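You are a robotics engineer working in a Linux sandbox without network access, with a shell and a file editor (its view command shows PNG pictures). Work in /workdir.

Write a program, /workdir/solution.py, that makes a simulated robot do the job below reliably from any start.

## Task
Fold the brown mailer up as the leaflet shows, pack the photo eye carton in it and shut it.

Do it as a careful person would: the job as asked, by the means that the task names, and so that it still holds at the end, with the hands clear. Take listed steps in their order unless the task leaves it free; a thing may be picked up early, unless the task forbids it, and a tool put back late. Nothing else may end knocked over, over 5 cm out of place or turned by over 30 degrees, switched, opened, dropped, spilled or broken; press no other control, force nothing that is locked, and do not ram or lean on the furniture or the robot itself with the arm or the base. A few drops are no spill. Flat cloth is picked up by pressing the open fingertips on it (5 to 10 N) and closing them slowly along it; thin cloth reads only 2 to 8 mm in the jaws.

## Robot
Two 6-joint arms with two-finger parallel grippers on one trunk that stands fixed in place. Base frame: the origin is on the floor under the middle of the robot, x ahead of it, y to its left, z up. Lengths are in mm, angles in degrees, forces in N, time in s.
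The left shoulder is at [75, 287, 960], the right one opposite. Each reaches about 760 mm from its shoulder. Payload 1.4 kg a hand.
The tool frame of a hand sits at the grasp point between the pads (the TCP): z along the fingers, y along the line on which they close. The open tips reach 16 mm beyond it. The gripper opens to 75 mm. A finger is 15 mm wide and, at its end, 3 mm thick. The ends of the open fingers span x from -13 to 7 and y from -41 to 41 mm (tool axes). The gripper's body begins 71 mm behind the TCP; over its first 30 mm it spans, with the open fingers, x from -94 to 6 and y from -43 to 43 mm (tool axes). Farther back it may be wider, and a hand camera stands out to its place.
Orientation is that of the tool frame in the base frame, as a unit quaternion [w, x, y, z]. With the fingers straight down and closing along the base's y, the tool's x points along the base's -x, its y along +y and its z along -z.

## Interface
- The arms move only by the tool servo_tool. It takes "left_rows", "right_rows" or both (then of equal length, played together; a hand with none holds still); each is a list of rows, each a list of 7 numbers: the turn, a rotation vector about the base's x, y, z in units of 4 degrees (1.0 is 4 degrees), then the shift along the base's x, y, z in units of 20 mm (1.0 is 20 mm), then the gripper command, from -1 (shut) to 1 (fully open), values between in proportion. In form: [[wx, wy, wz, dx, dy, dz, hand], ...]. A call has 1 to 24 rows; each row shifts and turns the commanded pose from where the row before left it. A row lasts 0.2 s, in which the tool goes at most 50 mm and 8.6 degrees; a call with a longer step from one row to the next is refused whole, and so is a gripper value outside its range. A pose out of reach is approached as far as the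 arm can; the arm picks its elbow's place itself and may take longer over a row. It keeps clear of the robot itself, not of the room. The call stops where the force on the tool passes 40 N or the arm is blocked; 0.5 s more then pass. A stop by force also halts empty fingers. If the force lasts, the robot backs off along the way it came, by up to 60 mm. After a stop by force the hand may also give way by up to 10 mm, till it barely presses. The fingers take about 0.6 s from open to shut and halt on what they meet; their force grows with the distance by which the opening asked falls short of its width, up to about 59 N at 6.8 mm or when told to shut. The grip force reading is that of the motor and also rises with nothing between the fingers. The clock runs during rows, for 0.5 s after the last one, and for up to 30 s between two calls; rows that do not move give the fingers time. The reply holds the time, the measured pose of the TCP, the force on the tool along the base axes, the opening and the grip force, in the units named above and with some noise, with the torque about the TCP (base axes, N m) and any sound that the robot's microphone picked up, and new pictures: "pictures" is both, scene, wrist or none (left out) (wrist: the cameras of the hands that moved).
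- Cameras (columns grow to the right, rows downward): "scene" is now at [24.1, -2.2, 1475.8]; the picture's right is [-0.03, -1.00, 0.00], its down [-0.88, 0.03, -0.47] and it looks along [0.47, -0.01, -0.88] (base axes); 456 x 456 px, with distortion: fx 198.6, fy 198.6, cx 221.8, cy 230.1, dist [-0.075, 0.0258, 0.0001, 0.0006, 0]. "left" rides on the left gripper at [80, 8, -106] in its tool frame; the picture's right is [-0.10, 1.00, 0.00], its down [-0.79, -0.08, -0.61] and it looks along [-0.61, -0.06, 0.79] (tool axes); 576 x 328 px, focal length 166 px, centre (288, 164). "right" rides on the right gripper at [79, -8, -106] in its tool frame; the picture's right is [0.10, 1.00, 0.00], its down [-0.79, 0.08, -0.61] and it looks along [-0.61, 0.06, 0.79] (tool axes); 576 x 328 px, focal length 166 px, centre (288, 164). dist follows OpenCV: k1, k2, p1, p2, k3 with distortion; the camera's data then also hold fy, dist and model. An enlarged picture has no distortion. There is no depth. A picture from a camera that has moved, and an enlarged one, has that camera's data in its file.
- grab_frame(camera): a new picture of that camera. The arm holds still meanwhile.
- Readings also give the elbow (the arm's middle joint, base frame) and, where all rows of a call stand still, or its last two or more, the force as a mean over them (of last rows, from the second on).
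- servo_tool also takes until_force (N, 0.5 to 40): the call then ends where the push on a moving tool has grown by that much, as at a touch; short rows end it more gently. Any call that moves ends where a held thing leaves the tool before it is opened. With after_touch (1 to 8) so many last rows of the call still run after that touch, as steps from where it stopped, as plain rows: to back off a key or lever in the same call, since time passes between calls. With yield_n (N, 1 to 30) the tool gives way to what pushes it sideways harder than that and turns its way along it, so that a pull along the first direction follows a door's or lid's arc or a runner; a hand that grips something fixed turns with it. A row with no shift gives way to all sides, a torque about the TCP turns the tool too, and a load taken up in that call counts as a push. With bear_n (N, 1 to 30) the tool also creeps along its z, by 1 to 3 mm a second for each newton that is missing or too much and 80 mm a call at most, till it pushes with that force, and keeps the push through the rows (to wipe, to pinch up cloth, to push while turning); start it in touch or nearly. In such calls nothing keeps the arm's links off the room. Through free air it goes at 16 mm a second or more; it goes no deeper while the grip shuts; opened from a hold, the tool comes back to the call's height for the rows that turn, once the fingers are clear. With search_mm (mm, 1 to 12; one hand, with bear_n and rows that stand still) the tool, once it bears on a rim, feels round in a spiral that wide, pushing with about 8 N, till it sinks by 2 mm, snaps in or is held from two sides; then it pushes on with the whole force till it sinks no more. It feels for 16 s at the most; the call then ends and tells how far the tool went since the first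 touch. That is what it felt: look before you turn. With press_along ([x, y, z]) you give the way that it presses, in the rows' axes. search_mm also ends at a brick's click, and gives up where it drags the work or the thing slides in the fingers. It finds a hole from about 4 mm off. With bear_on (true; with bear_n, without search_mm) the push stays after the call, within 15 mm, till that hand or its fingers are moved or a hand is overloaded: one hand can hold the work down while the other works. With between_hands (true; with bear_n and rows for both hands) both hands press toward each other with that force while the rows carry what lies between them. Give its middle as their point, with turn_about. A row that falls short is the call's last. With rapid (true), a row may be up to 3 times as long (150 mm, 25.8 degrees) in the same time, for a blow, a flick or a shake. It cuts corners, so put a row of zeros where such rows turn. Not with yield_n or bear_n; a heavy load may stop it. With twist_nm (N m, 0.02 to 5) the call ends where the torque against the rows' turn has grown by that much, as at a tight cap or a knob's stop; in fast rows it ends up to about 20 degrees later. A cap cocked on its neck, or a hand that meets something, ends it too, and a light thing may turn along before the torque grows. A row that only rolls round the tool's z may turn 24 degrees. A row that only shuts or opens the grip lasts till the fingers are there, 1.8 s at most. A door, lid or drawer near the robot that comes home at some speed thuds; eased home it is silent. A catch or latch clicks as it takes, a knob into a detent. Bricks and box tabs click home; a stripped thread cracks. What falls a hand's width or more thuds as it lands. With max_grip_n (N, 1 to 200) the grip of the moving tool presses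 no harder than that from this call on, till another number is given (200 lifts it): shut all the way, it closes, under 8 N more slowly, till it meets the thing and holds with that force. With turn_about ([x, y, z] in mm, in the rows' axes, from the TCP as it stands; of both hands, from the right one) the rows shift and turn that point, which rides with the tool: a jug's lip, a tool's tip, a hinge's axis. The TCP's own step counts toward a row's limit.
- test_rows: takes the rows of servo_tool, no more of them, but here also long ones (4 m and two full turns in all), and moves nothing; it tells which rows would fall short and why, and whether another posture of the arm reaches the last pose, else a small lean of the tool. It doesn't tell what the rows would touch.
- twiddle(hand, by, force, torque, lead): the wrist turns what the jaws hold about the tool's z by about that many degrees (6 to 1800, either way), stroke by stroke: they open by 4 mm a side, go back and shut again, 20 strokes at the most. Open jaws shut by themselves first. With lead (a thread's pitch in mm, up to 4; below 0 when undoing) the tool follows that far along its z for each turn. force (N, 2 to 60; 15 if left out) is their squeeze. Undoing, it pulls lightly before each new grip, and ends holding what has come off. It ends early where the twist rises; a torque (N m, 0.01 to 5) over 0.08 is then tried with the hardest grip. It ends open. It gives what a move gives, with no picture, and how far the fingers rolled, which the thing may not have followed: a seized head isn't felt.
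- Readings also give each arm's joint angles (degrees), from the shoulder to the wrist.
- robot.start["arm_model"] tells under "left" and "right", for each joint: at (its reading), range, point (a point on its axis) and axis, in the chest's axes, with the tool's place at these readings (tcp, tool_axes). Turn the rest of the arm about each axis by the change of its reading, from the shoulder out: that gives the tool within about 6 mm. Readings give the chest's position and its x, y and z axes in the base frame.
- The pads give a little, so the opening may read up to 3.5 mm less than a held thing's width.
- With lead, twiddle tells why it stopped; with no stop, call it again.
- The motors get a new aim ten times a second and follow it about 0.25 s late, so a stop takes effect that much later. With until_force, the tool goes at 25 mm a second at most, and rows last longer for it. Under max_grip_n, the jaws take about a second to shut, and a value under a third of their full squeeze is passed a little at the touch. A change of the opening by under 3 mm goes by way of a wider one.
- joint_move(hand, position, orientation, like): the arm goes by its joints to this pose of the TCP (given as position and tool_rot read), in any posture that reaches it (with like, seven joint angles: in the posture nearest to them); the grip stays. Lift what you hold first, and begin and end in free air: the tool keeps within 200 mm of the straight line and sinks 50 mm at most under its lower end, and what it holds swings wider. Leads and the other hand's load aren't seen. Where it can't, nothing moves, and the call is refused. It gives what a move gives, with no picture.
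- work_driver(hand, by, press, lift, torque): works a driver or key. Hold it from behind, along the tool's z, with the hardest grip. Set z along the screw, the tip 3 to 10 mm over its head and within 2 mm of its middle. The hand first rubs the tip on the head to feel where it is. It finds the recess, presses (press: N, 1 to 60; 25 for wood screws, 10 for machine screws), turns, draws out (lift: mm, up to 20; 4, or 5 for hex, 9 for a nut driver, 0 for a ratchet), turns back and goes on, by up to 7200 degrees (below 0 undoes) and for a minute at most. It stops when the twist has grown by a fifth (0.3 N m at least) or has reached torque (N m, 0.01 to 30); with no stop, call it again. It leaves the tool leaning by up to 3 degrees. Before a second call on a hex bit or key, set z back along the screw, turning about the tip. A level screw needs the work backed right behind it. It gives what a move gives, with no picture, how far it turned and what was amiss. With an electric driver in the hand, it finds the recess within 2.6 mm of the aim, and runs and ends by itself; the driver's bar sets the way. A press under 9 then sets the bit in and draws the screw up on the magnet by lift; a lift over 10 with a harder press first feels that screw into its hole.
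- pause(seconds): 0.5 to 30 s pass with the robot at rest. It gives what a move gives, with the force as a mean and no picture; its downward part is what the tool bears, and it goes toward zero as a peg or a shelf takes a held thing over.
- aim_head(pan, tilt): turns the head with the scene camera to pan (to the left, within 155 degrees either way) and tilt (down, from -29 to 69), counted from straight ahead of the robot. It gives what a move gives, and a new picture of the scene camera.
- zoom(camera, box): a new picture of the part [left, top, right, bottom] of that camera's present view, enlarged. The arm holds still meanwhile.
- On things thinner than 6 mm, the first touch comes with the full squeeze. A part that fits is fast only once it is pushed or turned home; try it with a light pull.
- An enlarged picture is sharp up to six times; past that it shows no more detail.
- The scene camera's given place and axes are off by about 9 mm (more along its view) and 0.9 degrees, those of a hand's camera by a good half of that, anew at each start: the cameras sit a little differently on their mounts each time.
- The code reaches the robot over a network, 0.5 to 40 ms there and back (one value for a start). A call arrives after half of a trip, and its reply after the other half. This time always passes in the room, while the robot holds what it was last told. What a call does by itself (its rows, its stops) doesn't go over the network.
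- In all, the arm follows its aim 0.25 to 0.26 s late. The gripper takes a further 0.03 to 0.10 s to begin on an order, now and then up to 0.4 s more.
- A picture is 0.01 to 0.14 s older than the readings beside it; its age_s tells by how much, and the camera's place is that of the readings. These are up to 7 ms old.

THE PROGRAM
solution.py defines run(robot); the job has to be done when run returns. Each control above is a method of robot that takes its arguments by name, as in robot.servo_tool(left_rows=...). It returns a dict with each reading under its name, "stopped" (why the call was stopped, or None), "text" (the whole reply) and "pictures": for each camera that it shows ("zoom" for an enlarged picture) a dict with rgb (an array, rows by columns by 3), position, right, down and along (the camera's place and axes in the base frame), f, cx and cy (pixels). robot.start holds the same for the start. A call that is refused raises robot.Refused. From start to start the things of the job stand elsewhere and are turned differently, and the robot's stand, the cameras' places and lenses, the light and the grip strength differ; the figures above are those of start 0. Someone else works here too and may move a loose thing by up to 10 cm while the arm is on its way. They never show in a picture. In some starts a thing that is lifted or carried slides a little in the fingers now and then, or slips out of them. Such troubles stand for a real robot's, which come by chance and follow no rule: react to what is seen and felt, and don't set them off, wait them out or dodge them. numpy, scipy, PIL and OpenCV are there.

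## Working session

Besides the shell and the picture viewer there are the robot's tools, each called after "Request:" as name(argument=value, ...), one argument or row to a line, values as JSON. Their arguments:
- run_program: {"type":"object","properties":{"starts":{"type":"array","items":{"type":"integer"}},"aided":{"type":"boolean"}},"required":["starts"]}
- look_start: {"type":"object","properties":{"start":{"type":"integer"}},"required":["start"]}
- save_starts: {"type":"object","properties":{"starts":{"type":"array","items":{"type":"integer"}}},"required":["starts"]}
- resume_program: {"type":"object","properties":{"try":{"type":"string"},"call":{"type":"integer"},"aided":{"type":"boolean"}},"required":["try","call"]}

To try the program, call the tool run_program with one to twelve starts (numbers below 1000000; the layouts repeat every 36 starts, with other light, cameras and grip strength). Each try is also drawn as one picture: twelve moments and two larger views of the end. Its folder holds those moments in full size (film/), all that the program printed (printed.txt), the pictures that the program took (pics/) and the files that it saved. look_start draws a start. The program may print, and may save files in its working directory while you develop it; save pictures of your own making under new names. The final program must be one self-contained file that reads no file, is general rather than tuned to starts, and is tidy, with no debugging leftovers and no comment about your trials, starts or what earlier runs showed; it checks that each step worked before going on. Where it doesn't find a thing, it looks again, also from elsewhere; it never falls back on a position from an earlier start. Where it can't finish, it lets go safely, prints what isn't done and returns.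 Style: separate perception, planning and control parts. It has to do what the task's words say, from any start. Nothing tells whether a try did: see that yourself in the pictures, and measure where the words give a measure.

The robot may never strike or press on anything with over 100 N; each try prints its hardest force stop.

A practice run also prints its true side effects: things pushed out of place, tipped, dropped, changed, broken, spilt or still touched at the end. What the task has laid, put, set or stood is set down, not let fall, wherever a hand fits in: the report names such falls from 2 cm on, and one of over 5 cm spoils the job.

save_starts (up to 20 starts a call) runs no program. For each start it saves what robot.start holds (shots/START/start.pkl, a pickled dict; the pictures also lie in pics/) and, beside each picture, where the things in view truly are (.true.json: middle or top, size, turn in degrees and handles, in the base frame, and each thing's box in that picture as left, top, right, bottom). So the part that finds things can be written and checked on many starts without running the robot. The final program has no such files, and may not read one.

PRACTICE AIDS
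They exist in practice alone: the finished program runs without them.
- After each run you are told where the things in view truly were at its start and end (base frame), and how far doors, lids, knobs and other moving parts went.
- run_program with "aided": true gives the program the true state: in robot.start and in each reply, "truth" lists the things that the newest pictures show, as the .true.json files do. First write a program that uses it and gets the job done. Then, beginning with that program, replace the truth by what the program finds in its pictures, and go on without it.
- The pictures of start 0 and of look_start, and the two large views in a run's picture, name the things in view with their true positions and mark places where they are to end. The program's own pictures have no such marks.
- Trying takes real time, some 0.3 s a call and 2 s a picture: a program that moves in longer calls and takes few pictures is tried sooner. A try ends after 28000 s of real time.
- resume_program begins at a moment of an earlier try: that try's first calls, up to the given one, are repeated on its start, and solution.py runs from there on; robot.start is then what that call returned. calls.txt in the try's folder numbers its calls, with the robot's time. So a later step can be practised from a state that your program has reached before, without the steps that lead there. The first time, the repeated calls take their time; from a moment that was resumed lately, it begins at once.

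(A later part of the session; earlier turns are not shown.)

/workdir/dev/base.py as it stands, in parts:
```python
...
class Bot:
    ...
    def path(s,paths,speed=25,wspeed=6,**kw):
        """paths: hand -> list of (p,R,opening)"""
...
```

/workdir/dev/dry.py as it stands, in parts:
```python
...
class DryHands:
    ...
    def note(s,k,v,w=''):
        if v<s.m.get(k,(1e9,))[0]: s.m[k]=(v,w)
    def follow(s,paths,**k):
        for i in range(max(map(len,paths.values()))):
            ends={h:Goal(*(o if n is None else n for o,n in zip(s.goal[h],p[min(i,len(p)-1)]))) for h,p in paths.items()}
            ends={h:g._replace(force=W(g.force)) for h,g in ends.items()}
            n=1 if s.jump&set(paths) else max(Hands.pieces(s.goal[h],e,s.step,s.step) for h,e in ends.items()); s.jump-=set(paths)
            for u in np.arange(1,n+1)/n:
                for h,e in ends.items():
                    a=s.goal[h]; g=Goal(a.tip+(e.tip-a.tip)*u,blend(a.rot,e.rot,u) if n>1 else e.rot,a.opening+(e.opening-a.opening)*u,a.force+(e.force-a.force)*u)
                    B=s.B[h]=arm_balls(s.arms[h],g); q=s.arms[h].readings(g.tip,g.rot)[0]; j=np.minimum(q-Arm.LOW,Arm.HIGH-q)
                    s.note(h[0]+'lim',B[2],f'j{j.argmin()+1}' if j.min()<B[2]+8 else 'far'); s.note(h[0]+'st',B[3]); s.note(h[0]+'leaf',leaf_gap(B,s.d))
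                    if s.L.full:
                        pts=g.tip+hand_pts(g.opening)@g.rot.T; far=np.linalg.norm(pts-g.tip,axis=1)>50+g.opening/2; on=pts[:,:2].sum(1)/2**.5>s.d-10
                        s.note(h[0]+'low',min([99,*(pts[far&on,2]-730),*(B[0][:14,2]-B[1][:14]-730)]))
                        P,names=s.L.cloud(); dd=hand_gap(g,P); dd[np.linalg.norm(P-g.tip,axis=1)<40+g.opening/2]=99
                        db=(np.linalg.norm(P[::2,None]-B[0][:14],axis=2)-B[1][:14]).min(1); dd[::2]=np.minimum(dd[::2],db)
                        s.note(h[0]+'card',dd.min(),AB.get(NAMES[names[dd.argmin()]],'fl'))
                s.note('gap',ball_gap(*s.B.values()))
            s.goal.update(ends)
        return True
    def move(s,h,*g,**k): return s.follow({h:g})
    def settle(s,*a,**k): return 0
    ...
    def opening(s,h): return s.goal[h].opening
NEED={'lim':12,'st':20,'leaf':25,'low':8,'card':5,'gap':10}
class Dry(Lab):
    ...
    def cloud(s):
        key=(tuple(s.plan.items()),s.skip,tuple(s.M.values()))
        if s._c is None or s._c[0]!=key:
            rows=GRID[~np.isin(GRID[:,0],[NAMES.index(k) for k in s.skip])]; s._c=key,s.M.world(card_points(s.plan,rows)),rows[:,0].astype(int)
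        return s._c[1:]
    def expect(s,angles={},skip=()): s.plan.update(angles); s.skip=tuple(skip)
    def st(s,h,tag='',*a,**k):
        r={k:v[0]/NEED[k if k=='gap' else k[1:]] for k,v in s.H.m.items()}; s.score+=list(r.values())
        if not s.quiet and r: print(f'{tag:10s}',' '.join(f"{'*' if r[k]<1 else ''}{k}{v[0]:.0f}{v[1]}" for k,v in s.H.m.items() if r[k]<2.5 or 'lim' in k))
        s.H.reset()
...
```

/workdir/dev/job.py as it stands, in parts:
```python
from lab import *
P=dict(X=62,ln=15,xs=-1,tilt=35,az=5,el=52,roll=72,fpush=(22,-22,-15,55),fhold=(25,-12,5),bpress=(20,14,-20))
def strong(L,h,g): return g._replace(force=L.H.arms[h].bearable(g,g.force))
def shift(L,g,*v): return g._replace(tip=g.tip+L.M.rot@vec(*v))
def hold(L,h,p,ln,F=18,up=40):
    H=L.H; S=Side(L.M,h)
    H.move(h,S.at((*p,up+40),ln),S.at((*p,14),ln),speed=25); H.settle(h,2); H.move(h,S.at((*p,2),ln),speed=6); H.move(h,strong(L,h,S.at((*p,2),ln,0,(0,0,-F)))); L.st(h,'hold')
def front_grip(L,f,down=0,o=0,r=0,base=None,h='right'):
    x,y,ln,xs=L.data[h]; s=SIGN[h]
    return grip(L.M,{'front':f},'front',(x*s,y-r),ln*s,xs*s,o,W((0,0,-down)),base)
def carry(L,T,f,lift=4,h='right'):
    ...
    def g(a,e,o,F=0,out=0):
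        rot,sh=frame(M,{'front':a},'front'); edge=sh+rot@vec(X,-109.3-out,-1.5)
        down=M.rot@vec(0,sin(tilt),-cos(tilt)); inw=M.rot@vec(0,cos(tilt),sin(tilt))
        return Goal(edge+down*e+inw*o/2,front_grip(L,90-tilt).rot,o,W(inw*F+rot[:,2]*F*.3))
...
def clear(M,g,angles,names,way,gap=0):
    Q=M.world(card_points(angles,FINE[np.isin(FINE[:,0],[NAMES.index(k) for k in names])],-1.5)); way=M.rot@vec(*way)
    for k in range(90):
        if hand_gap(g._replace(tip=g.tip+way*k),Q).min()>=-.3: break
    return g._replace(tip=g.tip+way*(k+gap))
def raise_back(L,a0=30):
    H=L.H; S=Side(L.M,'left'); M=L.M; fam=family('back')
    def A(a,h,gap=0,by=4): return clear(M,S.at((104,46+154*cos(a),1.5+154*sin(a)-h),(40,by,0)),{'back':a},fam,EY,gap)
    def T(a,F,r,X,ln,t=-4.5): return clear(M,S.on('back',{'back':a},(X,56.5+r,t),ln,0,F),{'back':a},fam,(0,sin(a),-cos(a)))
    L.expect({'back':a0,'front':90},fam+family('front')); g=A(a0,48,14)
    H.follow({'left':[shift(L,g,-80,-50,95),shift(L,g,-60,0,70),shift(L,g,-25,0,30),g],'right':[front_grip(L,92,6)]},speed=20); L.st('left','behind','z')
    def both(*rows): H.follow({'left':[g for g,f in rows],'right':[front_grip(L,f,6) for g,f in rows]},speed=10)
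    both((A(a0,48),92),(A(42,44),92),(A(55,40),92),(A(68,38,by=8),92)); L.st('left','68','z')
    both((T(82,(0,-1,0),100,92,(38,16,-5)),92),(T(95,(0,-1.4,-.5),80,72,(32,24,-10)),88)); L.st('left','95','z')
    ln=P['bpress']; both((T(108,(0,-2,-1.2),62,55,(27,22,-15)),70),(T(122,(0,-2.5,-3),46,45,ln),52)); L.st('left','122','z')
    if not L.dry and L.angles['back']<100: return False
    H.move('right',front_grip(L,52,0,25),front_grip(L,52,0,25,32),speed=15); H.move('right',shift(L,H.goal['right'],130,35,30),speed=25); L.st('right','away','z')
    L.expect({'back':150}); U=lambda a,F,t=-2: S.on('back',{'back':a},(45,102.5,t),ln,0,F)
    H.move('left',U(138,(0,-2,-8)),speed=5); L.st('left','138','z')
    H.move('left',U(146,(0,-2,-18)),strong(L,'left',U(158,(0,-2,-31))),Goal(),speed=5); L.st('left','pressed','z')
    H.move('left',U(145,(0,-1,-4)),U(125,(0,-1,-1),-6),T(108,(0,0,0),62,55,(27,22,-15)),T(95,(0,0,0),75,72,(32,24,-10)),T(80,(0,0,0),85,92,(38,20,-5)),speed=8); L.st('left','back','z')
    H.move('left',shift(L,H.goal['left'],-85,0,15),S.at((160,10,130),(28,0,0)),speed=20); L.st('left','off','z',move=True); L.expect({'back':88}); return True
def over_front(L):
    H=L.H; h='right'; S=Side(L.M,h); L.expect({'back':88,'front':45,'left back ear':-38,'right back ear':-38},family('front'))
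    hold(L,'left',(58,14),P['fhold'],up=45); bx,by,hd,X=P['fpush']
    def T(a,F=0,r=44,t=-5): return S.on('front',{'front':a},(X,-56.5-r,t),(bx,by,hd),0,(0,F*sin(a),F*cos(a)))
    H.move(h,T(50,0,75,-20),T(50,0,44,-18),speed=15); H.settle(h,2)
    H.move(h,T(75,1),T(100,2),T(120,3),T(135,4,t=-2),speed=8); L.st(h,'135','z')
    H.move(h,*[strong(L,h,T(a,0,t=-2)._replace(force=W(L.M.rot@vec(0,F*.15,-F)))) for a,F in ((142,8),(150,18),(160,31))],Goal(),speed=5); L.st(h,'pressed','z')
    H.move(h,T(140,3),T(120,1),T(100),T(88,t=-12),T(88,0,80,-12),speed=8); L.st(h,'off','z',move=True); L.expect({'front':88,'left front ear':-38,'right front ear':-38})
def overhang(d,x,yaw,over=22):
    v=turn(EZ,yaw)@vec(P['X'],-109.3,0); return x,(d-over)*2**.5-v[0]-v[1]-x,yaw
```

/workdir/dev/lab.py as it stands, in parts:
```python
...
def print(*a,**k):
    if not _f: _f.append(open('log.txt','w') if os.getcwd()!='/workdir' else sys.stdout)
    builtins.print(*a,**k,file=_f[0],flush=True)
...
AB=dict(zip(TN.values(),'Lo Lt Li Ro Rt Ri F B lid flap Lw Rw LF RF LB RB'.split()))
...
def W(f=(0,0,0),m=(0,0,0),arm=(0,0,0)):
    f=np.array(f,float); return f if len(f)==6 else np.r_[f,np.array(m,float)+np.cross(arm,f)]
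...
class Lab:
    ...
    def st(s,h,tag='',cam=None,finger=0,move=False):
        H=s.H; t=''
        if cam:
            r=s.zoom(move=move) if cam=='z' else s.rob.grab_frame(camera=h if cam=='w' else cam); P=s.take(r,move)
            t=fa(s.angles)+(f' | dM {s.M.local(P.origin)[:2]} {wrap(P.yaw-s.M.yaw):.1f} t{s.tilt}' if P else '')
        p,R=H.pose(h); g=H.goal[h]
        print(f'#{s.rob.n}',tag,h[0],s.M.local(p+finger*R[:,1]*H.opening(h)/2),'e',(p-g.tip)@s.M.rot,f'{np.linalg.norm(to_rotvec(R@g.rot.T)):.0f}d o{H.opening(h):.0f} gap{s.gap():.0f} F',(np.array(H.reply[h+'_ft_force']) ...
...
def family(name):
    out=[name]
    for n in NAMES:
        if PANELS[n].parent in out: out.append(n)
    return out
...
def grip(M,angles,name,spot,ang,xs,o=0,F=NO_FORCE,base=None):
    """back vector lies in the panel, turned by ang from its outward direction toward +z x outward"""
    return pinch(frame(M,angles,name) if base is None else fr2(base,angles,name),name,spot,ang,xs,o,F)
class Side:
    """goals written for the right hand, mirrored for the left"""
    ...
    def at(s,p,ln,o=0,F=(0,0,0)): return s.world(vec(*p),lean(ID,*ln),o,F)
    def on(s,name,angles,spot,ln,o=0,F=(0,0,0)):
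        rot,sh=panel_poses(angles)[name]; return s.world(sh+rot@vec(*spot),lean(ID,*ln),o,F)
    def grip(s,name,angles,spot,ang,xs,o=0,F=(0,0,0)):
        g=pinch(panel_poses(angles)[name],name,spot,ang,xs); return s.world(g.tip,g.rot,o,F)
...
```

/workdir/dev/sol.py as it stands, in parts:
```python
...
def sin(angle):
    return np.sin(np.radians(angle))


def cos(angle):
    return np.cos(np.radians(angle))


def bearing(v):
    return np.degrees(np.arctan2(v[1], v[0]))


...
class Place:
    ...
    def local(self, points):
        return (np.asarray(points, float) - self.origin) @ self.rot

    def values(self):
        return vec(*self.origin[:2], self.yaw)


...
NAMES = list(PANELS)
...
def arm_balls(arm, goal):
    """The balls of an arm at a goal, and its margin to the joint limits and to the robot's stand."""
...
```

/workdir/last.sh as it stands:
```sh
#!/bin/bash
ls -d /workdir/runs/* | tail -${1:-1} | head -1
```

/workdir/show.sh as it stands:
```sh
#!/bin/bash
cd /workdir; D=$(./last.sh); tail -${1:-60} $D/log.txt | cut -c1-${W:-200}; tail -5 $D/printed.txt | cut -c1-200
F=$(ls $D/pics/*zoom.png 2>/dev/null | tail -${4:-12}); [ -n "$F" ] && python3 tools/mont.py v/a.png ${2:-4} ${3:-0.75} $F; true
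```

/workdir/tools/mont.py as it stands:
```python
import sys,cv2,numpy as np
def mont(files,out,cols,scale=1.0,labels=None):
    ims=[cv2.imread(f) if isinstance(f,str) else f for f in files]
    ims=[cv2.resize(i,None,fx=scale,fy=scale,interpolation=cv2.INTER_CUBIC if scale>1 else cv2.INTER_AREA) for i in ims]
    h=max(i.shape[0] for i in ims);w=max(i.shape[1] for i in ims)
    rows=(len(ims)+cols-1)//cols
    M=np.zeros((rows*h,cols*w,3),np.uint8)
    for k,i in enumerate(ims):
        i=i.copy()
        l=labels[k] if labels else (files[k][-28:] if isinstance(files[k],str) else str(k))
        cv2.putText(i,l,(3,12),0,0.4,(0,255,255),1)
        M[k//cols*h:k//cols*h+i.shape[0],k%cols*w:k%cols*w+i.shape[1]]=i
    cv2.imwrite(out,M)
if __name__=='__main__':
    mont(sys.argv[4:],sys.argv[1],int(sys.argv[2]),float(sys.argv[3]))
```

```bash
cd /workdir; rm -f v/a.png; W=200 ./show.sh 40 5 0.5 15
```

```text
#102 behind l [-106.3  204.9   25.9] e [-2.3 -6.4 -4.6] 2d o0 gap219 F [-2. -3.  1.] B=31 F=90 | dM [ 0.1 -0.2] 0.3 t1
#104 68 l [-105.1  124.9  104.2] e [-1.1  4.2 -2.1] 1d o0 gap153 F [ 2.  4. -1.] B=61 Lw=2 F=91 lid=4 | dM [ 0.  -0.3] 0.4 t1
#106 95 l [-65.9  81.6  97.2] e [ 6.1 26.5 15.5] 5d o0 gap135 F [-15.   5.  10.] B=71 Lw=16 F=91 lid=6 flap=-14 | dM [27.6 -9.2] -4.4 t0
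#108 122 l [-29.2 116.7  76.4] e [15.8 79.  32.5] 15d o0 gap224 F [-15.  14.  15.] B=38 Lw=43 F=57 lid=35 flap=-14 | dM [46.8 -8. ] -12.7 t0
```

View /workdir/v/a.png

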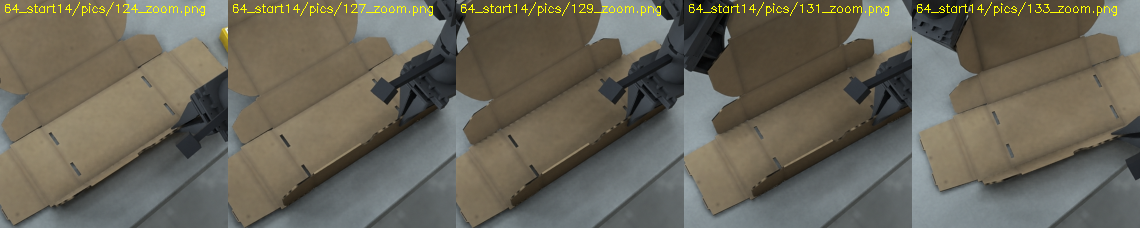

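```bash
cd /workdir; python3 - <<'E'
s=open('dev/dry.py').read()
s=s.replace("""            for u in np.arange(1,n+1)/n:
""","""            a0=dict(s.L.plan); a1={}
            for h,p in paths.items(): a1.update(getattr(p[min(i,len(p)-1)].tip,'angles',None) or {})
            for u in np.arange(1,n+1)/n:
                s.L.plan.update({k:a0.get(k,0)+(v-a0.get(k,0))*u for k,v in a1.items()})
""")
a=s.index("                        P,names=s.L.cloud()"); b=s.index("                s.note('gap'")
s=s[:a]+"""                        P,names=s.L.cloud(); fg,dd=gaps(g,P); fg[np.linalg.norm(P-g.tip,axis=1)<14+g.opening/2]=99
                        db=(np.linalg.norm(P[::3,None]-B[0][:14],axis=2)-B[1][:14]).min(1); dd[::3]=np.minimum(dd[::3],db)
                        s.note(h[0]+'card',dd.min(),AB.get(NAMES[names[dd.argmin()]],'fl')); s.note(h[0]+'fin',fg.min()+8,AB.get(NAMES[names[fg.argmin()]],'fl'))
"""+s[b:]
s=s.replace("HP={}","""def gaps(goal,points):
    x,y,z=((points-goal.tip)@goal.rot).T; depth,aside=-z,np.abs(y)-goal.opening/2
    finger=np.max([-depth,depth-90,x-7,.71*(-x-8-depth),-aside,.95*(aside-3-.32*depth)],0)
    body=np.max([85-depth,depth-190,x-7,-x-94,np.abs(y)-45],0); camera=np.max([np.abs(depth-130)-18,-x,x-100,np.abs(y)-22],0)
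    return finger,np.minimum(body,camera)""").replace("'card':5","'card':8,'fin':3").replace("if r[k]<2.5 or 'lim' in k","if r[k]<(1.8 if 'fin' in k else 2)")
s=s.replace("s.score+=list(r.values())","s.score+=[v if 'fin' not in k else v*2 for k,v in r.items()]").replace("if not s.quiet and r:","if not s.quiet and r and min(r.values())<2:")
s=s.replace("r={k:v[0]/NEED[k if k=='gap' else k[1:]] for","r={k:(v[0]+15*(k=='gap'))/NEED[k if k=='gap' else k[1:]] for")
open('dev/dry.py','w').write(s)
s=open('dev/lab.py').read()
s+='''
class Tagged(np.ndarray):
    def __array_finalize__(s,o): s.angles=None
    def __reduce__(s): return np.asarray(s).__reduce__()
def tag(g,angles):
    t=np.array(g.tip).view(Tagged); t.angles=dict(angles); return g._replace(tip=t)
'''
open('dev/lab.py','w').write(s)
s=open('dev/job.py').read()
s=s.replace("    return g._replace(tip=g.tip+way*(k+gap))","    return tag(g._replace(tip=g.tip+way*(k+gap)),angles)")
s=s.replace("    return grip(L.M,{'front':f},'front',(x*s,y-r),ln*s,xs*s,o,W((0,0,-down)),base)","    return tag(grip(L.M,{'front':f},'front',(x*s,y-r),ln*s,xs*s,o,W((0,0,-down)),base),{'front':f})")
s=s.replace("(40,by,0))","(36,by,-65))").replace("(38,16,-5)","(36,12,-65)").replace("(32,24,-10)","(33,16,-65)").replace("(27,22,-15)","(28,16,-60)").replace("(38,20,-5)","(36,16,-65)").replace("bpress=(20,14,-20)","bpress=(22,12,-55)")
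s=s.replace("L.expect({'back':a0,'front':90},fam+family('front'))","L.expect({'back':a0,'front':90})").replace("U=lambda a,F,t=-2: S.on('back',{'back':a},(45,102.5,t),ln,0,F)","U=lambda a,F,t=-2: tag(S.on('back',{'back':a},(45,102.5,t),ln,0,F),{'back':a})").replace("    L.expect({'back':150}); U","    U")
s=s.replace("return S.on('front',{'front':a},(X,-56.5-r,t),(bx,by,hd),0,(0,F*sin(a),F*cos(a)))","return tag(S.on('front',{'front':a},(X,-56.5-r,t),(bx,by,hd),0,(0,F*sin(a),F*cos(a))),{'front':a})").replace(",'right back ear':-38},family('front'))",",'right back ear':-38})")
open('dev/job.py','w').write(s)
E
cat > /tmp/t.py <<'E'
import sys; sys.path.insert(0,'/workdir/dev')
from dry import *
from job import *
L=Dry(362,35,-53,153,step=10); L.data['right']=(62,-82,15,-1); L.H.move('right',front_grip(L,55)); raise_back(L); over_front(L)
E
python3 /tmp/t.py
```

```text
behind     *lleaf11
68         *lleaf16
95         lcard10flap
122        lcard14flap
back       lcard12flap
off        lst23
hold       lst28 lcard13Lw
135        gap4
pressed    *gap-8
off        gap-3
```

```bash
cd /workdir; python3 - <<'E'
s=open('dev/job.py').read()
s=s.replace("(36,by,-65))","(38,by,np.interp(a,(30,68),(-25,-60))))")
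open('dev/job.py','w').write(s)
E
python3 /tmp/t.py
```

```text
behind     lleaf47
95         lcard10flap
122        lcard14flap
back       lcard12flap
off        lst23
hold       lst28 lcard13Lw
135        gap4
pressed    *gap-8
off        gap-3
```

Request:
resume_program(
  try="runs/063_start14",
  call=100,
  aided=true,
)

```text
start 14: the program ran to its end; ended at 198 s after 34 calls; force stops 0; side effects: mailer is still touched; picture: runs/065_start14/film.png
truly, at the start (base frame, mm): brown mailer middle [382.0, 86.0, 731.0], turned -81.0 degrees; photo eye carton middle [549.0, -175.0, 743.0], turned 117.0 degrees; brown mailer inside top [386.0, 86.0, 733.0], turned -81.0 degrees; brown mailer left front ear middle [283.0, 185.0, 731.0], turned to -0.0 degrees (shut 90.0, open 0.0); brown mailer front wall middle [301.0, 72.0, 731.0], turned to 0.0 degrees (shut 90.0, open 0.0); brown mailer left outer wall middle [363.0, 204.0, 731.0], turned to -0.0 degrees (shut 90.0, open 0.0); brown mailer left wall top middle [358.0, 233.0, 731.0], turned to 0.0 degrees (shut 90.0, open 0.0); brown mailer left inner wall middle [353.0, 262.0, 731.0], turned to 0.0 degrees (shut 90.0, open 0.0); brown mailer left back ear middle [444.0, 212.0, 731.0], turned to 0.0 degrees (shut 90.0, open 0.0); brown mailer back wall middle [465.0, 99.0, 731.0], turned to -0.0 degrees (shut 90.0, open 0.0); brown mailer right front ear middle [321.0, -41.0, 731.0], turned to -0.0 degrees (shut 90.0, open 0.0); brown mailer right outer wall middle [402.0, -33.0, 731.0], turned to -0.0 degrees (shut 90.0, open 0.0); brown mailer left lid wing middle [529.0, 212.0, 731.0], turned to 0.0 degrees (shut 90.0, open 0.0); brown mailer right wall top middle [407.0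, -62.0, 731.0], turned to 0.0 degrees (shut 90.0, open 0.0); brown mailer right back ear middle [482.0, -14.0, 731.0], turned to 0.0 degrees (shut 90.0, open 0.0); brown mailer lid middle [545.0, 112.0, 731.0], turned to -0.0 degrees (shut 90.0, open 0.0)
truly, at the end (base frame, mm): brown mailer middle [380.0, 14.0, 731.0], turned -40.0 degrees; photo eye carton middle [560.0, -174.0, 743.0], turned 106.0 degrees; brown mailer inside top [382.0, 17.0, 733.0], turned -40.0 degrees; brown mailer left outer wall middle [288.0, 92.0, 732.0], turned to 0.1 degrees (shut 90.0, open 0.0); brown mailer left back ear middle [335.0, 138.0, 756.0], turned to -8.5 degrees (shut 90.0, open 0.0); brown mailer back wall middle [419.0, 61.0, 758.0], turned to 80.3 degrees (shut 90.0, open 0.0); brown mailer left wall top middle [266.0, 112.0, 732.0], turned to 0.2 degrees (shut 90.0, open 0.0); brown mailer front wall middle [334.0, -39.0, 754.0], turned to 58.4 degrees (shut 90.0, open 0.0); brown mailer right front ear middle [421.0, -113.0, 753.0], turned to -0.7 degrees (shut 90.0, open 0.0); brown mailer left front ear middle [247.0, 36.0, 753.0], turned to 0.1 degrees (shut 90.0, open 0.0); brown mailer left lid wing middle [350.0, 136.0, 839.0], turned to 3.4 degrees (shut 90.0, open 0.0); brown mailer left inner wall middle [243.0, 131.0, 732.0], turned to -0.0 degrees (shut 90.0, open 0.0); brown mailer lid middle [428.0, 71.0, 838.0], turned to 0.4 degrees (shut 90.0, open 0.0); brown mailer right outer wall middle [471.0, -64.0, 732.0], turned to 0.1 degrees (shut 90.0, open 0.0); brown mailer right wall top middle [494.0, -83.0, 732.0], turned to 0.4 degrees (shut 90.0, open 0.0); brown mailer right lid wing middle [505.0, 5.0, 839.0], turned to 1.3 degrees (shut 90.0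, open 0.0)
truly, parts that move: brown mailer left front ear turns from 90 (shut) to 0 (open) degrees: -0 at the start, -0 to 0.1 on the way, 0.1 at the end; brown mailer front wall turns from 90 (shut) to 0 (open) degrees: 0 at the start, 0 to 115.8 on the way, 58.4 at the end; brown mailer left outer wall turns from 90 (shut) to 0 (open) degrees: -0 at the start, -0 to 0.7 on the way, 0.1 at the end; brown mailer left wall top turns from 90 (shut) to 0 (open) degrees: 0 at the start, 0 to 0.2 on the way, 0.2 at the end; brown mailer left inner wall turns from 90 (shut) to 0 (open) degrees: 0 at the start, 0 to 0 on the way, -0 at the end; brown mailer left back ear turns from 90 (shut) to 0 (open) degrees: 0 at the start, -20.1 to 0.3 on the way, -8.5 at the end; brown mailer back wall turns from 90 (shut) to 0 (open) degrees: -0 at the start, -0 to 146.7 on the way, 80.3 at the end; brown mailer right front ear turns from 90 (shut) to 0 (open) degrees: -0 at the start, -0.8 to -0 on the way, -0.7 at the end
```

```bash
cd /workdir; rm -f v/a.png; W=200 ./show.sh 40 5 0.5 15
```

```text
#102 behind l [-105.5  195.4   26.7] e [-1.5 -9.  -3.8] 2d o0 gap237 F [-2. -4.  1.] Ro=2 B=31 F=90 | dM [ 0.3 -0.4] 0.4 t1
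#104 68 l [-108.9  121.8  100.2] e [-4.9  3.1 -6. ] 2d o0 gap186 F [ 1.  4. -2.] Ro=2 B=59 Lw=6 F=91 lid=4 | dM [ 0.2 -0.4] 0.4 t2
#106 95 l [-80.3  55.7  74.6] e [-8.3  0.7 -7.1] 2d o0 gap133 F [-6.  0.  1.] B=89 Lw=4 F=88 lid=5 | dM [ 1.7 -3.8] 1.9 t0
#108 122 l [-74.7  15.7  38.2] e [-29.7 -21.1  -5.2] 7d o0 gap163 F [-7. -0.  7.] B=136 Lw=4 F=52 lid=2 | dM [ 5.3 -5.5] 0.9 t0
#111 away r [199.2 -58.   81.5] e [6.4 2.4 0.3] 2d o25 gap238 F [-2. -3.  0.] B=136 Lw=3 LB=-2 F=52 | dM [ 8.2 -7.1] 0.7 t0
#113 138 l [-66.2  12.7  34.1] e [-21.2 -11.    0.4] 6d o0 gap236 F [-3.  6. 14.] B=141 Lw=3 LB=-6 F=52 | dM [14.5 -6.2] 0.6 t0
#115 pressed l [-67.1   9.3  28.1] e [-22.1  -5.3   7.5] 6d o0 gap236 F [-3.  4. 25.] B=147 Lw=3 LB=-20 F=52 | dM [14.5 -6.2] 0.6 t0
#117 back l [-94.   80.4  82. ] e [-2.  -2.1 -1.2] 1d o0 gap318 F [-1. -1. -2.] B=82 Lw=3 LB=-9 RB=-9 F=52 | dM [ 22.5 -17.3] 5.1 t0
#119 off l [-180.2   40.4  130.9] e [-0.6 -2.8  0.9] 0d o0 gap265 F [3. 2. 1.] B=82 Lw=3 LB=-9 RB=-9 F=46 | dM [0. 0.] 0.0 t0
== saved 119
#125 hold l [-62.2  10.6   2.8] e [-4.2 -3.4  0.8] 1d o0 gap118 F [-2.  1. 16.] 
#130 135 r [ 52.4 -45.6  23. ] e [ -2.6 -18.8 -11. ] 4d o0 gap5 F [-1. -9.  3.] B=82 Lw=3 LB=-9 RB=-8 F=116 | dM [0.3 1.6] 0.8 t0
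#132 pressed r [ 53.3 -58.5   1.9] e [ -1.7 -42.7 -16.6] 9d o0 gap2 F [-0. -7. 24.] B=81 Lw=3 LB=-9 RB=-8 F=98 | dM [0.3 2.7] 1.4 t0
#134 off r [ 47.9 -82.9  78.8] e [ 0.5 -0.8 -2.3] 1d o0 gap-2 F [-0. -1. -3.] B=80 Lw=3 LB=-8 RB=-8 F=58 | dM [0. 0.] 0.0 t0
== saved 134
```

View /workdir/v/a.png

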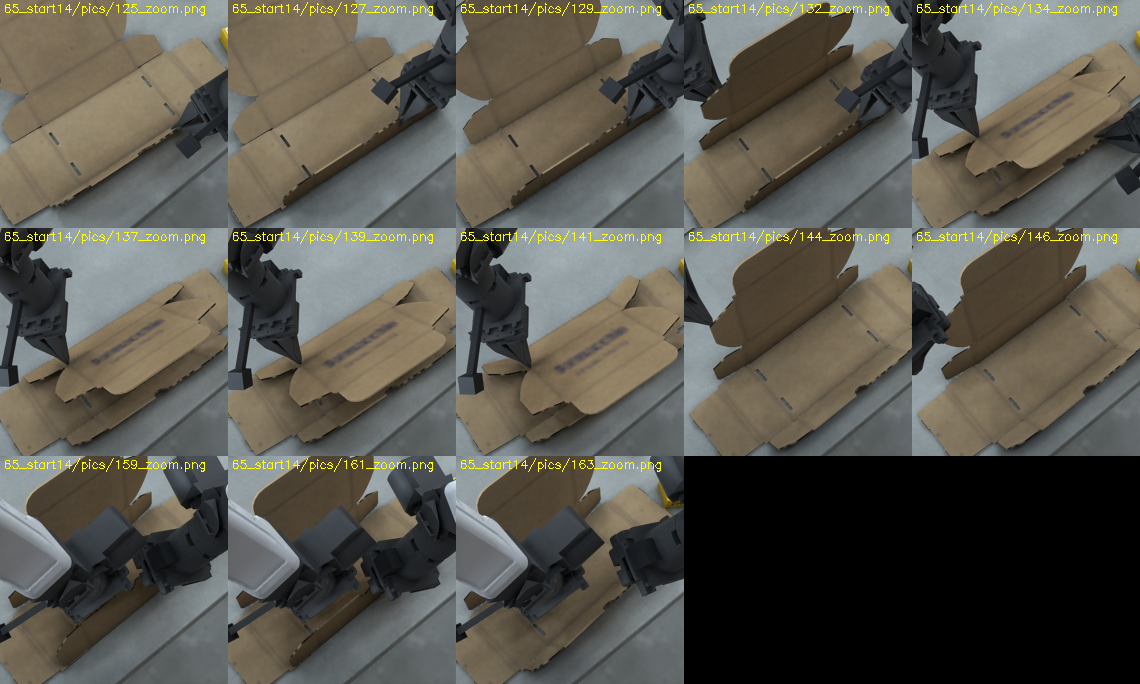

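```bash
cd /workdir; python3 - <<'E'
s=open('dev/job.py').read()
a=s.index("    both((T(82"); b=s.index('def overhang')
s=s[:a]+'''    both((T(78,(.6,-.7,-.3),100,76,(38,14,-65)),92),(T(88,(0,-1.2,-1.2),78,70,(36,16,-65)),90)); L.st('left','88','z')
    both((T(98,(0,-1.8,-2),56,70,(30,16,-60)),85),(T(108,(0,-2,-3),44,70,(25,15,-60)),70),(T(125,(0,-1.5,-3.5),44,70,(20,10,-55)),52)); L.st('left','125','z')
    if not L.dry and L.angles['back']<100: return False
    H.move('right',front_grip(L,52,0,25),front_grip(L,52,0,25,32),speed=15); H.move('right',shift(L,H.goal['right'],130,35,30),speed=25); L.st('right','away','z')
    flatten(L,'left','back',(14,-6,-55))
    H.move('left',T(125,(0,0,-1),46,70,(20,10,-55)),T(108,(0,0,0),50,70,(25,15,-60)),T(92,(0,0,0),56,70,(33,18,-65)),T(78,(0,0,0),60,72,(38,20,-65)),speed=8); L.st('left','back','z')
    H.move('left',shift(L,H.goal['left'],-105,0,25),S.at((160,20,130),(28,0,0)),speed=20); L.st('left','off','z',move=True); L.expect({'back':88}); return True
def flatten(L,h,wall,ln):
    H=L.H; S=Side(L.M,h); t=PANELS[wall].outward[1]; p=L.M.local(H.tip(h)); r=np.hypot(p[1]*t-56.5,p[2]-1.5); a=bearing((p[1]*t-56.5,p[2]-1.5)); print(f'r {r:.0f} a {a:.0f}') if not L.dry else 0
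    U=lambda b,F: tag(strong(L,h,S.at((p[0]*SIGN[h],t*(56.5+r*cos(b)),1.5+r*sin(b)),ln,0,(0,-t*F*.12,-F))),{wall:b+3})
    H.move(h,U(max(a,128),5),U(136,9),speed=5); L.st(h,'138','z')
    H.move(h,U(144,20),U(157,32),Goal(),speed=5); L.st(h,f'pressed {H.goal[h].force[2]:.0f}','z'); H.move(h,U(142,5))
def over_front(L):
    H=L.H; h='right'; S=Side(L.M,h); L.expect({'back':88,'front':45,'left back ear':-38,'right back ear':-38})
    hold(L,'left',(62,14),P['fhold'],up=45); bx,by,hd,X=P['fpush']
    def T(a,F=0,r=44,t=-5): return tag(S.on('front',{'front':a},(X,-56.5-r,t),(bx,by,hd),0,(0,F*sin(a),F*cos(a))),{'front':a})
    H.move(h,S.at((X+10,-118,70),(bx,by,hd)),S.at((X,-106,31),(bx,by,hd)),speed=15); H.settle(h,1.5); L.st(h,'before','z')
    H.move(h,tag(S.at((X,-89,33),(bx,by,hd),0,(0,.3,.2)),{'front':52}),T(70,1,t=-6),speed=6); L.st(h,'70','z')
    H.move(h,T(85,1.5),T(100,2),speed=6); L.st(h,'100','z'); H.move(h,T(115,2.6),T(128,3.2,t=-3),speed=6); L.st(h,'128','z')
    flatten(L,h,'front',(16,-12,hd))
    H.move(h,T(120,1),T(100),T(88,t=-12),T(88,0,80,-12),speed=8); L.st(h,'off','z',move=True); L.expect({'front':88,'left front ear':-38,'right front ear':-38})
'''+s[b:]
s=s.replace("fpush=(22,-22,-15,55)","fpush=(22,-22,-15,62)")
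open('dev/job.py','w').write(s)
E
python3 /tmp/t.py
```

```text
behind     lleaf47
88         lcard10flap
125        *lcard8lid
pressed -20 *lst16
back       lst32 *lcard0Lw
off        lst31 *lcard3Lw
hold       lst35 lcard13Lw
138        gap-1
pressed -25 *rcard3flap *gap-9
off        rcard8flap *gap-7
```

Request:
resume_program(
  try="runs/063_start14",
  call=100,
  aided=true,
)

```text
start 14: the program ran to its end; ended at 160 s after 8 calls; force stops 0; side effects: mailer front is still touched; mailer back is still touched; picture: runs/066_start14/film.png
truly, at the start (base frame, mm): brown mailer middle [382.0, 86.0, 731.0], turned -81.0 degrees; photo eye carton middle [549.0, -175.0, 743.0], turned 117.0 degrees; brown mailer inside top [386.0, 86.0, 733.0], turned -81.0 degrees; brown mailer left front ear middle [283.0, 185.0, 731.0], turned to -0.0 degrees (shut 90.0, open 0.0); brown mailer front wall middle [301.0, 72.0, 731.0], turned to 0.0 degrees (shut 90.0, open 0.0); brown mailer left outer wall middle [363.0, 204.0, 731.0], turned to -0.0 degrees (shut 90.0, open 0.0); brown mailer left wall top middle [358.0, 233.0, 731.0], turned to 0.0 degrees (shut 90.0, open 0.0); brown mailer left inner wall middle [353.0, 262.0, 731.0], turned to 0.0 degrees (shut 90.0, open 0.0); brown mailer left back ear middle [444.0, 212.0, 731.0], turned to 0.0 degrees (shut 90.0, open 0.0); brown mailer back wall middle [465.0, 99.0, 731.0], turned to -0.0 degrees (shut 90.0, open 0.0); brown mailer right front ear middle [321.0, -41.0, 731.0], turned to -0.0 degrees (shut 90.0, open 0.0); brown mailer right outer wall middle [402.0, -33.0, 731.0], turned to -0.0 degrees (shut 90.0, open 0.0); brown mailer left lid wing middle [529.0, 212.0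, 731.0], turned to 0.0 degrees (shut 90.0, open 0.0); brown mailer right wall top middle [407.0, -62.0, 731.0], turned to 0.0 degrees (shut 90.0, open 0.0); brown mailer right back ear middle [482.0, -14.0, 731.0], turned to 0.0 degrees (shut 90.0, open 0.0); brown mailer lid middle [545.0, 112.0, 731.0], turned to -0.0 degrees (shut 90.0, open 0.0)
truly, at the end (base frame, mm): brown mailer middle [365.0, 31.0, 732.0], turned -47.0 degrees; photo eye carton middle [549.0, -175.0, 743.0], turned 117.0 degrees; brown mailer inside top [368.0, 34.0, 733.0], turned -47.0 degrees; brown mailer left back ear middle [325.0, 151.0, 756.0], turned to 0.3 degrees (shut 90.0, open 0.0); brown mailer right front ear middle [390.0, -102.0, 751.0], turned to -0.7 degrees (shut 90.0, open 0.0); brown mailer left lid wing middle [322.0, 129.0, 839.0], turned to 11.7 degrees (shut 90.0, open 0.0); brown mailer front wall middle [312.0, -18.0, 752.0], turned to 52.1 degrees (shut 90.0, open 0.0); brown mailer back wall middle [403.0, 67.0, 758.0], turned to 99.1 degrees (shut 90.0, open 0.0); brown mailer left outer wall middle [283.0, 119.0, 732.0], turned to 0.6 degrees (shut 90.0, open 0.0); brown mailer lid middle [393.0, 58.0, 838.0], turned to 0.9 degrees (shut 90.0, open 0.0); brown mailer left wall top middle [263.0, 141.0, 732.0], turned to 0.2 degrees (shut 90.0, open 0.0); brown mailer right outer wall middle [447.0, -57.0, 732.0], turned to 0.9 degrees (shut 90.0, open 0.0); brown mailer right wall top middle [467.0, -78.0, 732.0], turned to 0.3 degrees (shut 90.0, open 0.0); brown mailer left inner wall middle [243.0, 163.0, 733.0], turned to -0.0 degrees (shut 90.0, open 0.0); brown mailer left front ear middle [234.0, 66.0, 751.0], turned to 0.1 degrees (shut 90.0,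 open 0.0); brown mailer right inner wall middle [487.0, -100.0, 733.0], turned to -0.0 degrees (shut 90.0, open 0.0)
truly, parts that move: brown mailer left front ear turns from 90 (shut) to 0 (open) degrees: -0 at the start, -0 to 0.1 on the way, 0.1 at the end; brown mailer front wall turns from 90 (shut) to 0 (open) degrees: 0 at the start, 0 to 91.1 on the way, 52.1 at the end; brown mailer left outer wall turns from 90 (shut) to 0 (open) degrees: -0 at the start, -0 to 0.7 on the way, 0.6 at the end; brown mailer left wall top turns from 90 (shut) to 0 (open) degrees: 0 at the start, 0 to 0.2 on the way, 0.2 at the end; brown mailer left inner wall turns from 90 (shut) to 0 (open) degrees: 0 at the start, 0 to 0 on the way, -0 at the end; brown mailer left back ear turns from 90 (shut) to 0 (open) degrees: 0 at the start, 0 to 0.3 on the way, 0.3 at the end; brown mailer back wall turns from 90 (shut) to 0 (open) degrees: -0 at the start, -0 to 99.1 on the way, 99.1 at the end; brown mailer right front ear turns from 90 (shut) to 0 (open) degrees: -0 at the start, -0.8 to -0 on the way, -0.7 at the end
```

```bash
cd /workdir; rm -f v/a.png; W=200 ./show.sh 40 4 0.55 8
```

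```text
#102 behind l [-105.7  195.2   26.3] e [-1.7 -9.2 -4.2] 2d o0 gap237 F [-2. -4.  1.] B=31 F=90 | dM [ 0.3 -0.4] 0.4 t1
#104 68 l [-109.   121.3  100.4] e [-5.   2.6 -5.9] 2d o0 gap185 F [ 1.  4. -2.] B=59 Lw=6 F=91 lid=4 | dM [ 0.2 -0.4] 0.4 t1
#106 88 l [-79.4  69.7  69.7] e [-9.4  3.  -9.5] 3d o0 gap142 F [-2.  4.  2.] B=78 Lw=14 F=90 lid=4 | dM [ 6.  -3.8] 1.1 t1
#108 125 l [-77.5  43.6  34.1] e [-7.5  8.7 -6. ] 3d o0 gap182 F [-1.  4. -0.] B=99 Lw=12 F=52 | dM [  1.2 -10. ] 2.5 t0
```

```bash
cd /workdir; python3 - <<'E'
s=open('dev/job.py').read()
a=s.index("def raise_back"); b=s.index("    if not L.dry and L.angles['back']<100")
s=s[:a]+'''def raise_back(L,a0=30):
    H=L.H; S=Side(L.M,'left'); M=L.M; fam=family('back'); hd=P['bhead']
    def A(a,h,gap=0,by=0): return clear(M,S.at((74,46+154*cos(a),1.5+154*sin(a)-h),(36,by,hd),0,(0,-.5*(gap==0),0)),{'back':a},fam,EY,gap)
    def T(a,F,r,ln,t=-4.5): return clear(M,S.on('back',{'back':a},(68,56.5+r,t),ln,0,F),{'back':a},fam,(0,sin(a),-cos(a)))
    L.expect({'back':a0,'front':90}); g=A(a0,40,20,-4)
    H.follow({'left':[shift(L,g,-100,-60,105),shift(L,g,-75,-10,70),shift(L,g,-45,0,20),g],'right':[front_grip(L,92,6)]},speed=20); L.st('left','behind','z')
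    def both(*rows): H.follow({'left':[g for g,f in rows],'right':[front_grip(L,f,6)._replace(force=W((0,0,-6))-W(g.force[:3]*[1,1,0])) for g,f in rows]},speed=10)
    both((A(a0,40,0,-4),92),(A(42,38,0,-2),92),(A(55,36),92),(A(68,36,by=8),92)); L.st('left','68','z')
    both((T(80,(0,-1,-.2),105,(35,16,hd)),92),(T(90,(0,-1.4,-.6),82,(33,14,hd)),90)); L.st('left','90','z')
    both((T(100,(0,-2,-1.2),62,(30,14,-75)),85),(T(115,(0,-2.5,-2.2),50,(25,12,-65)),68),(T(132,(0,-2,-3.5),47,(20,8,-55)),52)); L.st('left','132','z')
'''+s[b:]
a=s.index("    H.move('left',T(125,(0,0,-1)"); b=s.index("def flatten")
s=s[:a]+'''    H.move('left',T(125,(0,0,-1),47,(20,10,-55)),T(108,(0,0,0),50,(25,15,-65)),T(92,(0,0,0),56,(33,16,-75)),T(76,(0,0,0),60,(36,22,-80)),speed=8); L.st('left','back','z')
    H.move('left',shift(L,H.goal['left'],-115,0,25),S.at((170,20,125),(28,0,-20)),speed=20); L.st('left','off','z',move=True); L.expect({'back':88}); return True
'''+s[b:]
s=s.replace("bpress=(20,14,-20)","bhead=-85").replace("bpress=(22,12,-55)","bhead=-85").replace("flatten(L,'left','back',(14,-6,-55))","flatten(L,'left','back',P['bpress'])").replace("bhead=-85","bhead=-85,bpress=(14,0,-55),fpress=(16,-12,-15)").replace("flatten(L,h,'front',(16,-12,hd))","flatten(L,h,'front',P['fpress'])")
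open('dev/job.py','w').write(s)
E
cat > /tmp/t.py <<'E'
import sys; sys.path.insert(0,'/workdir/dev')
from dry import *
from job import *
for pose in ((362,35,-53),(365,-10,-48)):
  L=Dry(*pose,153,step=10); L.data['right']=(62,-82,15,-1); L.H.move('right',front_grip(L,55)); raise_back(L); over_front(L); print()
for h,p in (('left',(68,20,30)),('right',(62,-25,30))):
  S=Side(L.M,h); out=[]
  for bx in (0,8,16,24):
    for by in (-20,-10,0,10):
      for hd in (-90,-55,-20,20,160,200,235):
        g=strong(L,h,S.at(p,(bx,by,hd),0,(0,0,-40))); B=arm_balls(L.H.arms[h],g)
        if B[2]>10: out.append((round(-g.force[2]),bx,by,hd,round(B[3])))
  print(h,sorted(out)[::-1][:14])
E
python3 /tmp/t.py
```

```text
behind     *lleaf8
68         *lleaf14
90         lcard8flap
pressed -21 lst26
back       *lcard2lid
off        *lst5 *lcard3Lw
hold       *lst11 lcard10flap
138        gap-1
pressed -25 *rcard3flap *gap-9
off        rcard8flap *gap-7

behind     lleaf40
68         lleaf48
90         lcard8flap
pressed -20 lst24
back       lst39 *lcard2lid
off        *lst-3 *lcard3Lw
hold       *lst-4 lcard10flap
138        gap-2
pressed -28 *rcard3flap *gap-10
off        *rcard8flap *gap-7

left [(40, 0, 10, 20, 83), (40, 0, 0, -20, 73), (39, 0, 0, 20, 85), (39, 0, -10, -20, 51), (37, 0, 10, -20, 81), (37, 0, 0, -55, 62), (37, 0, -10, -55, 40), (36, 0, -10, 20, 86), (36, 0, -20, -20, 33), (36, 0, -20, -55, 22), (34, 0, 10, -55, 86), (33, 8, 10, 20, 98), (33, 8, 10, -20, 74), (33, 8, 0, -20, 51)]
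right [(35, 16, 10, -20, 65), (34, 16, 0, -55, 74), (34, 8, 10, -20, 67), (34, 8, 0, -55, 77), (34, 8, 0, -90, 72), (34, 0, 0, 235, 76), (34, 0, 0, -90, 74), (33, 24, 10, -20, 63), (33, 0, 10, 200, 64), (33, 0, 0, -55, 79), (32, 24, 0, -20, 81), (32, 24, 0, -55, 71), (32, 16, 0, -20, 85), (32, 16, 0, -90, 68)]
```

```bash
cd /workdir; python3 - <<'E'
s=open('dev/job.py').read()
s=s.replace("shift(L,H.goal['left'],-115,0,25),S.at((170,20,125),(28,0,-20))","S.at((160,95,80),(30,15,-80)),S.at((160,0,110),(25,0,-70)),S.at((100,-5,110),(25,-10,-10))")
s=s.replace("bpress=(14,0,-55),fpress=(16,-12,-15)","bpress=(5,2,-30),fpress=(18,-5,-28)")
open('dev/job.py','w').write(s)
E
sed -i '/^for h,p in/,$d' /tmp/t.py; python3 /tmp/t.py
```

```text
behind     *lleaf8
68         *lleaf14
90         lcard8flap
back       *lcard2lid
off        *lst-4 *lcard4Lw
hold       lst36 lcard13Lw
138        *rcard-7flap
pressed -32 *rcard-19flap gap-2
off        *rcard-15flap gap1

behind     lleaf40
68         lleaf48
90         lcard8flap
back       *lcard2lid
off        *lst-7 *lcard4Lw
hold       lst25 lcard13Lw
138        *rcard-2flap
pressed -32 *rcard-11flap gap-2
off        *rcard-9flap gap1
```

Request:
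resume_program(
  try="runs/063_start14",
  call=100,
  aided=true,
)

```text
start 14: the program ran to its end; ended at 163 s after 9 calls; force stops 0; side effects: mailer front is still touched; mailer right front ear is still touched; mailer back is still touched; mailer lid is still touched; picture: runs/067_start14/film.png
truly, at the start (base frame, mm): brown mailer middle [382.0, 86.0, 731.0], turned -81.0 degrees; photo eye carton middle [549.0, -175.0, 743.0], turned 117.0 degrees; brown mailer inside top [386.0, 86.0, 733.0], turned -81.0 degrees; brown mailer left front ear middle [283.0, 185.0, 731.0], turned to -0.0 degrees (shut 90.0, open 0.0); brown mailer front wall middle [301.0, 72.0, 731.0], turned to 0.0 degrees (shut 90.0, open 0.0); brown mailer left outer wall middle [363.0, 204.0, 731.0], turned to -0.0 degrees (shut 90.0, open 0.0); brown mailer left wall top middle [358.0, 233.0, 731.0], turned to 0.0 degrees (shut 90.0, open 0.0); brown mailer left inner wall middle [353.0, 262.0, 731.0], turned to 0.0 degrees (shut 90.0, open 0.0); brown mailer left back ear middle [444.0, 212.0, 731.0], turned to 0.0 degrees (shut 90.0, open 0.0); brown mailer back wall middle [465.0, 99.0, 731.0], turned to -0.0 degrees (shut 90.0, open 0.0); brown mailer right front ear middle [321.0, -41.0, 731.0], turned to -0.0 degrees (shut 90.0, open 0.0); brown mailer right outer wall middle [402.0, -33.0, 731.0], turned to -0.0 degrees (shut 90.0, open 0.0); brown mailer left lid wing middle [529.0, 212.0, 731.0], turned to 0.0 degrees (shut 90.0, open 0.0); brown mailer right wall top middle [407.0, -62.0, 731.0], turned to 0.0 degrees (shut 90.0, open 0.0); brown mailer right back ear middle [482.0, -14.0, 731.0], turned to 0.0 degrees (shut 90.0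, open 0.0); brown mailer lid middle [545.0, 112.0, 731.0], turned to -0.0 degrees (shut 90.0, open 0.0)
truly, at the end (base frame, mm): brown mailer middle [364.0, 36.0, 735.0], turned -46.0 degrees; photo eye carton middle [549.0, -175.0, 743.0], turned 117.0 degrees; brown mailer inside top [367.0, 39.0, 737.0], turned -46.0 degrees; brown mailer left back ear middle [323.0, 155.0, 764.0], turned to 0.3 degrees (shut 90.0, open 0.0); brown mailer right front ear middle [391.0, -97.0, 751.0], turned to -0.7 degrees (shut 90.0, open 0.0); brown mailer front wall middle [311.0, -14.0, 752.0], turned to 55.3 degrees (shut 90.0, open 0.0); brown mailer back wall middle [402.0, 72.0, 765.0], turned to 93.6 degrees (shut 90.0, open 0.0); brown mailer left lid wing middle [324.0, 137.0, 847.0], turned to 0.3 degrees (shut 90.0, open 0.0); brown mailer left outer wall middle [281.0, 123.0, 736.0], turned to 0.7 degrees (shut 90.0, open 0.0); brown mailer lid middle [394.0, 64.0, 846.0], turned to 1.4 degrees (shut 90.0, open 0.0); brown mailer right outer wall middle [447.0, -51.0, 736.0], turned to 1.3 degrees (shut 90.0, open 0.0); brown mailer left wall top middle [260.0, 144.0, 736.0], turned to 0.2 degrees (shut 90.0, open 0.0); brown mailer right wall top middle [467.0, -72.0, 736.0], turned to 0.3 degrees (shut 90.0, open 0.0); brown mailer left inner wall middle [240.0, 165.0, 736.0], turned to -0.0 degrees (shut 90.0, open 0.0); brown mailer left front ear middle [233.0, 69.0, 751.0], turned to 0.1 degrees (shut 90.0, open 0.0); brown mailer right inner wall middle [488.0, -94.0, 737.0], turned to -0.0 degrees (shut 90.0, open 0.0)
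truly, parts that move: brown mailer left front ear turns from 90 (shut) to 0 (open) degrees: -0 at the start, -0 to 0.1 on the way, 0.1 at the end; brown mailer front wall turns from 90 (shut) to 0 (open) degrees: 0 at the start, 0 to 94.1 on the way, 55.3 at the end; brown mailer left outer wall turns from 90 (shut) to 0 (open) degrees: -0 at the start, -0 to 0.7 on the way, 0.7 at the end; brown mailer left wall top turns from 90 (shut) to 0 (open) degrees: 0 at the start, 0 to 0.2 on the way, 0.2 at the end; brown mailer left inner wall turns from 90 (shut) to 0 (open) degrees: 0 at the start, 0 to 0 on the way, -0 at the end; brown mailer left back ear turns from 90 (shut) to 0 (open) degrees: 0 at the start, 0 to 0.3 on the way, 0.3 at the end; brown mailer back wall turns from 90 (shut) to 0 (open) degrees: -0 at the start, -0 to 93.6 on the way, 93.6 at the end; brown mailer right front ear turns from 90 (shut) to 0 (open) degrees: -0 at the start, -0.8 to -0 on the way, -0.7 at the end
```

```bash
cd /workdir; rm -f v/a.png; W=200 ./show.sh 40 4 0.55 8
```

```text
#103 behind l [-75.4 216.6  35.8] e [-1.4 -4.8 -2.7] 1d o0 gap206 F [-2. -4.  2.] Ro=2 B=31 F=91 | dM [ 0.4 -0.6] 0.6 t1
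#105 68 l [-73.7 123.6 107.4] e [ 0.3  3.9 -0.9] 1d o0 gap156 F [ 1.  3. -2.] Ro=2 B=62 F=91 lid=5 | dM [ 0.1 -1.1] 0.9 t1
#107 90 l [-71.1  66.6  81.7] e [-3.1  1.6 -1.8] 1d o0 gap130 F [-1.  3.  2.] Ro=2 B=76 F=94 lid=4 | dM [-1.1 -4.1] 2.3 t5
#109 132 l [-70.9  45.5  35.7] e [-2.9 16.4 -4.5] 3d o0 gap173 F [-3.  3.  3.] B=94 F=55 | dM [-3.2 -8.3] 3.4 t4
```

```bash
cd /workdir; python3 - <<'E'
s=open('dev/job.py').read()
a=s.index("    both((T(80"); b=s.index("    if not L.dry and L.angles['back']<100")
s=s[:a]+'''    def N(a,r,ln,m=170): n=m/r; return T(a,(0,-n*sin(a)-.35*n*cos(a),n*cos(a)-.35*n*sin(a)),r,ln)
    both((N(80,105,(35,16,hd),120),92),(N(95,86,(33,14,hd),150),90)); L.st('left','95','z')
    both((N(108,76,(31,12,-80)),78),(N(120,70,(28,10,-72)),62),(N(132,64,(25,8,-65)),52)); L.st('left','132','z')
    both((N(136,46,(18,6,-50)),52)); L.st('left','136','z')
'''+s[b:]
s=s.replace("-W(g.force[:3]*[1,1,0]))","-W(g.force[:3]*[1,1,0],arm=(g.tip-front_grip(L,f).tip)*[1,1,0]))")
s=s.replace("T(70,1,t=-6),speed=6)","T(70,1.5,46,t=-6),speed=6)").replace("T(85,1.5),T(100,2),speed=6)","T(85,2.6,46),T(100,3.4,47),speed=6)").replace("T(115,2.6),T(128,3.2,t=-3)","T(115,3.8,47),T(128,4,46,t=-3)")
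s=s.replace("S.at((160,0,110),(25,0,-70))","S.at((150,5,125),(20,0,-70))")
open('dev/job.py','w').write(s)
E
```

```text
(no output)
```

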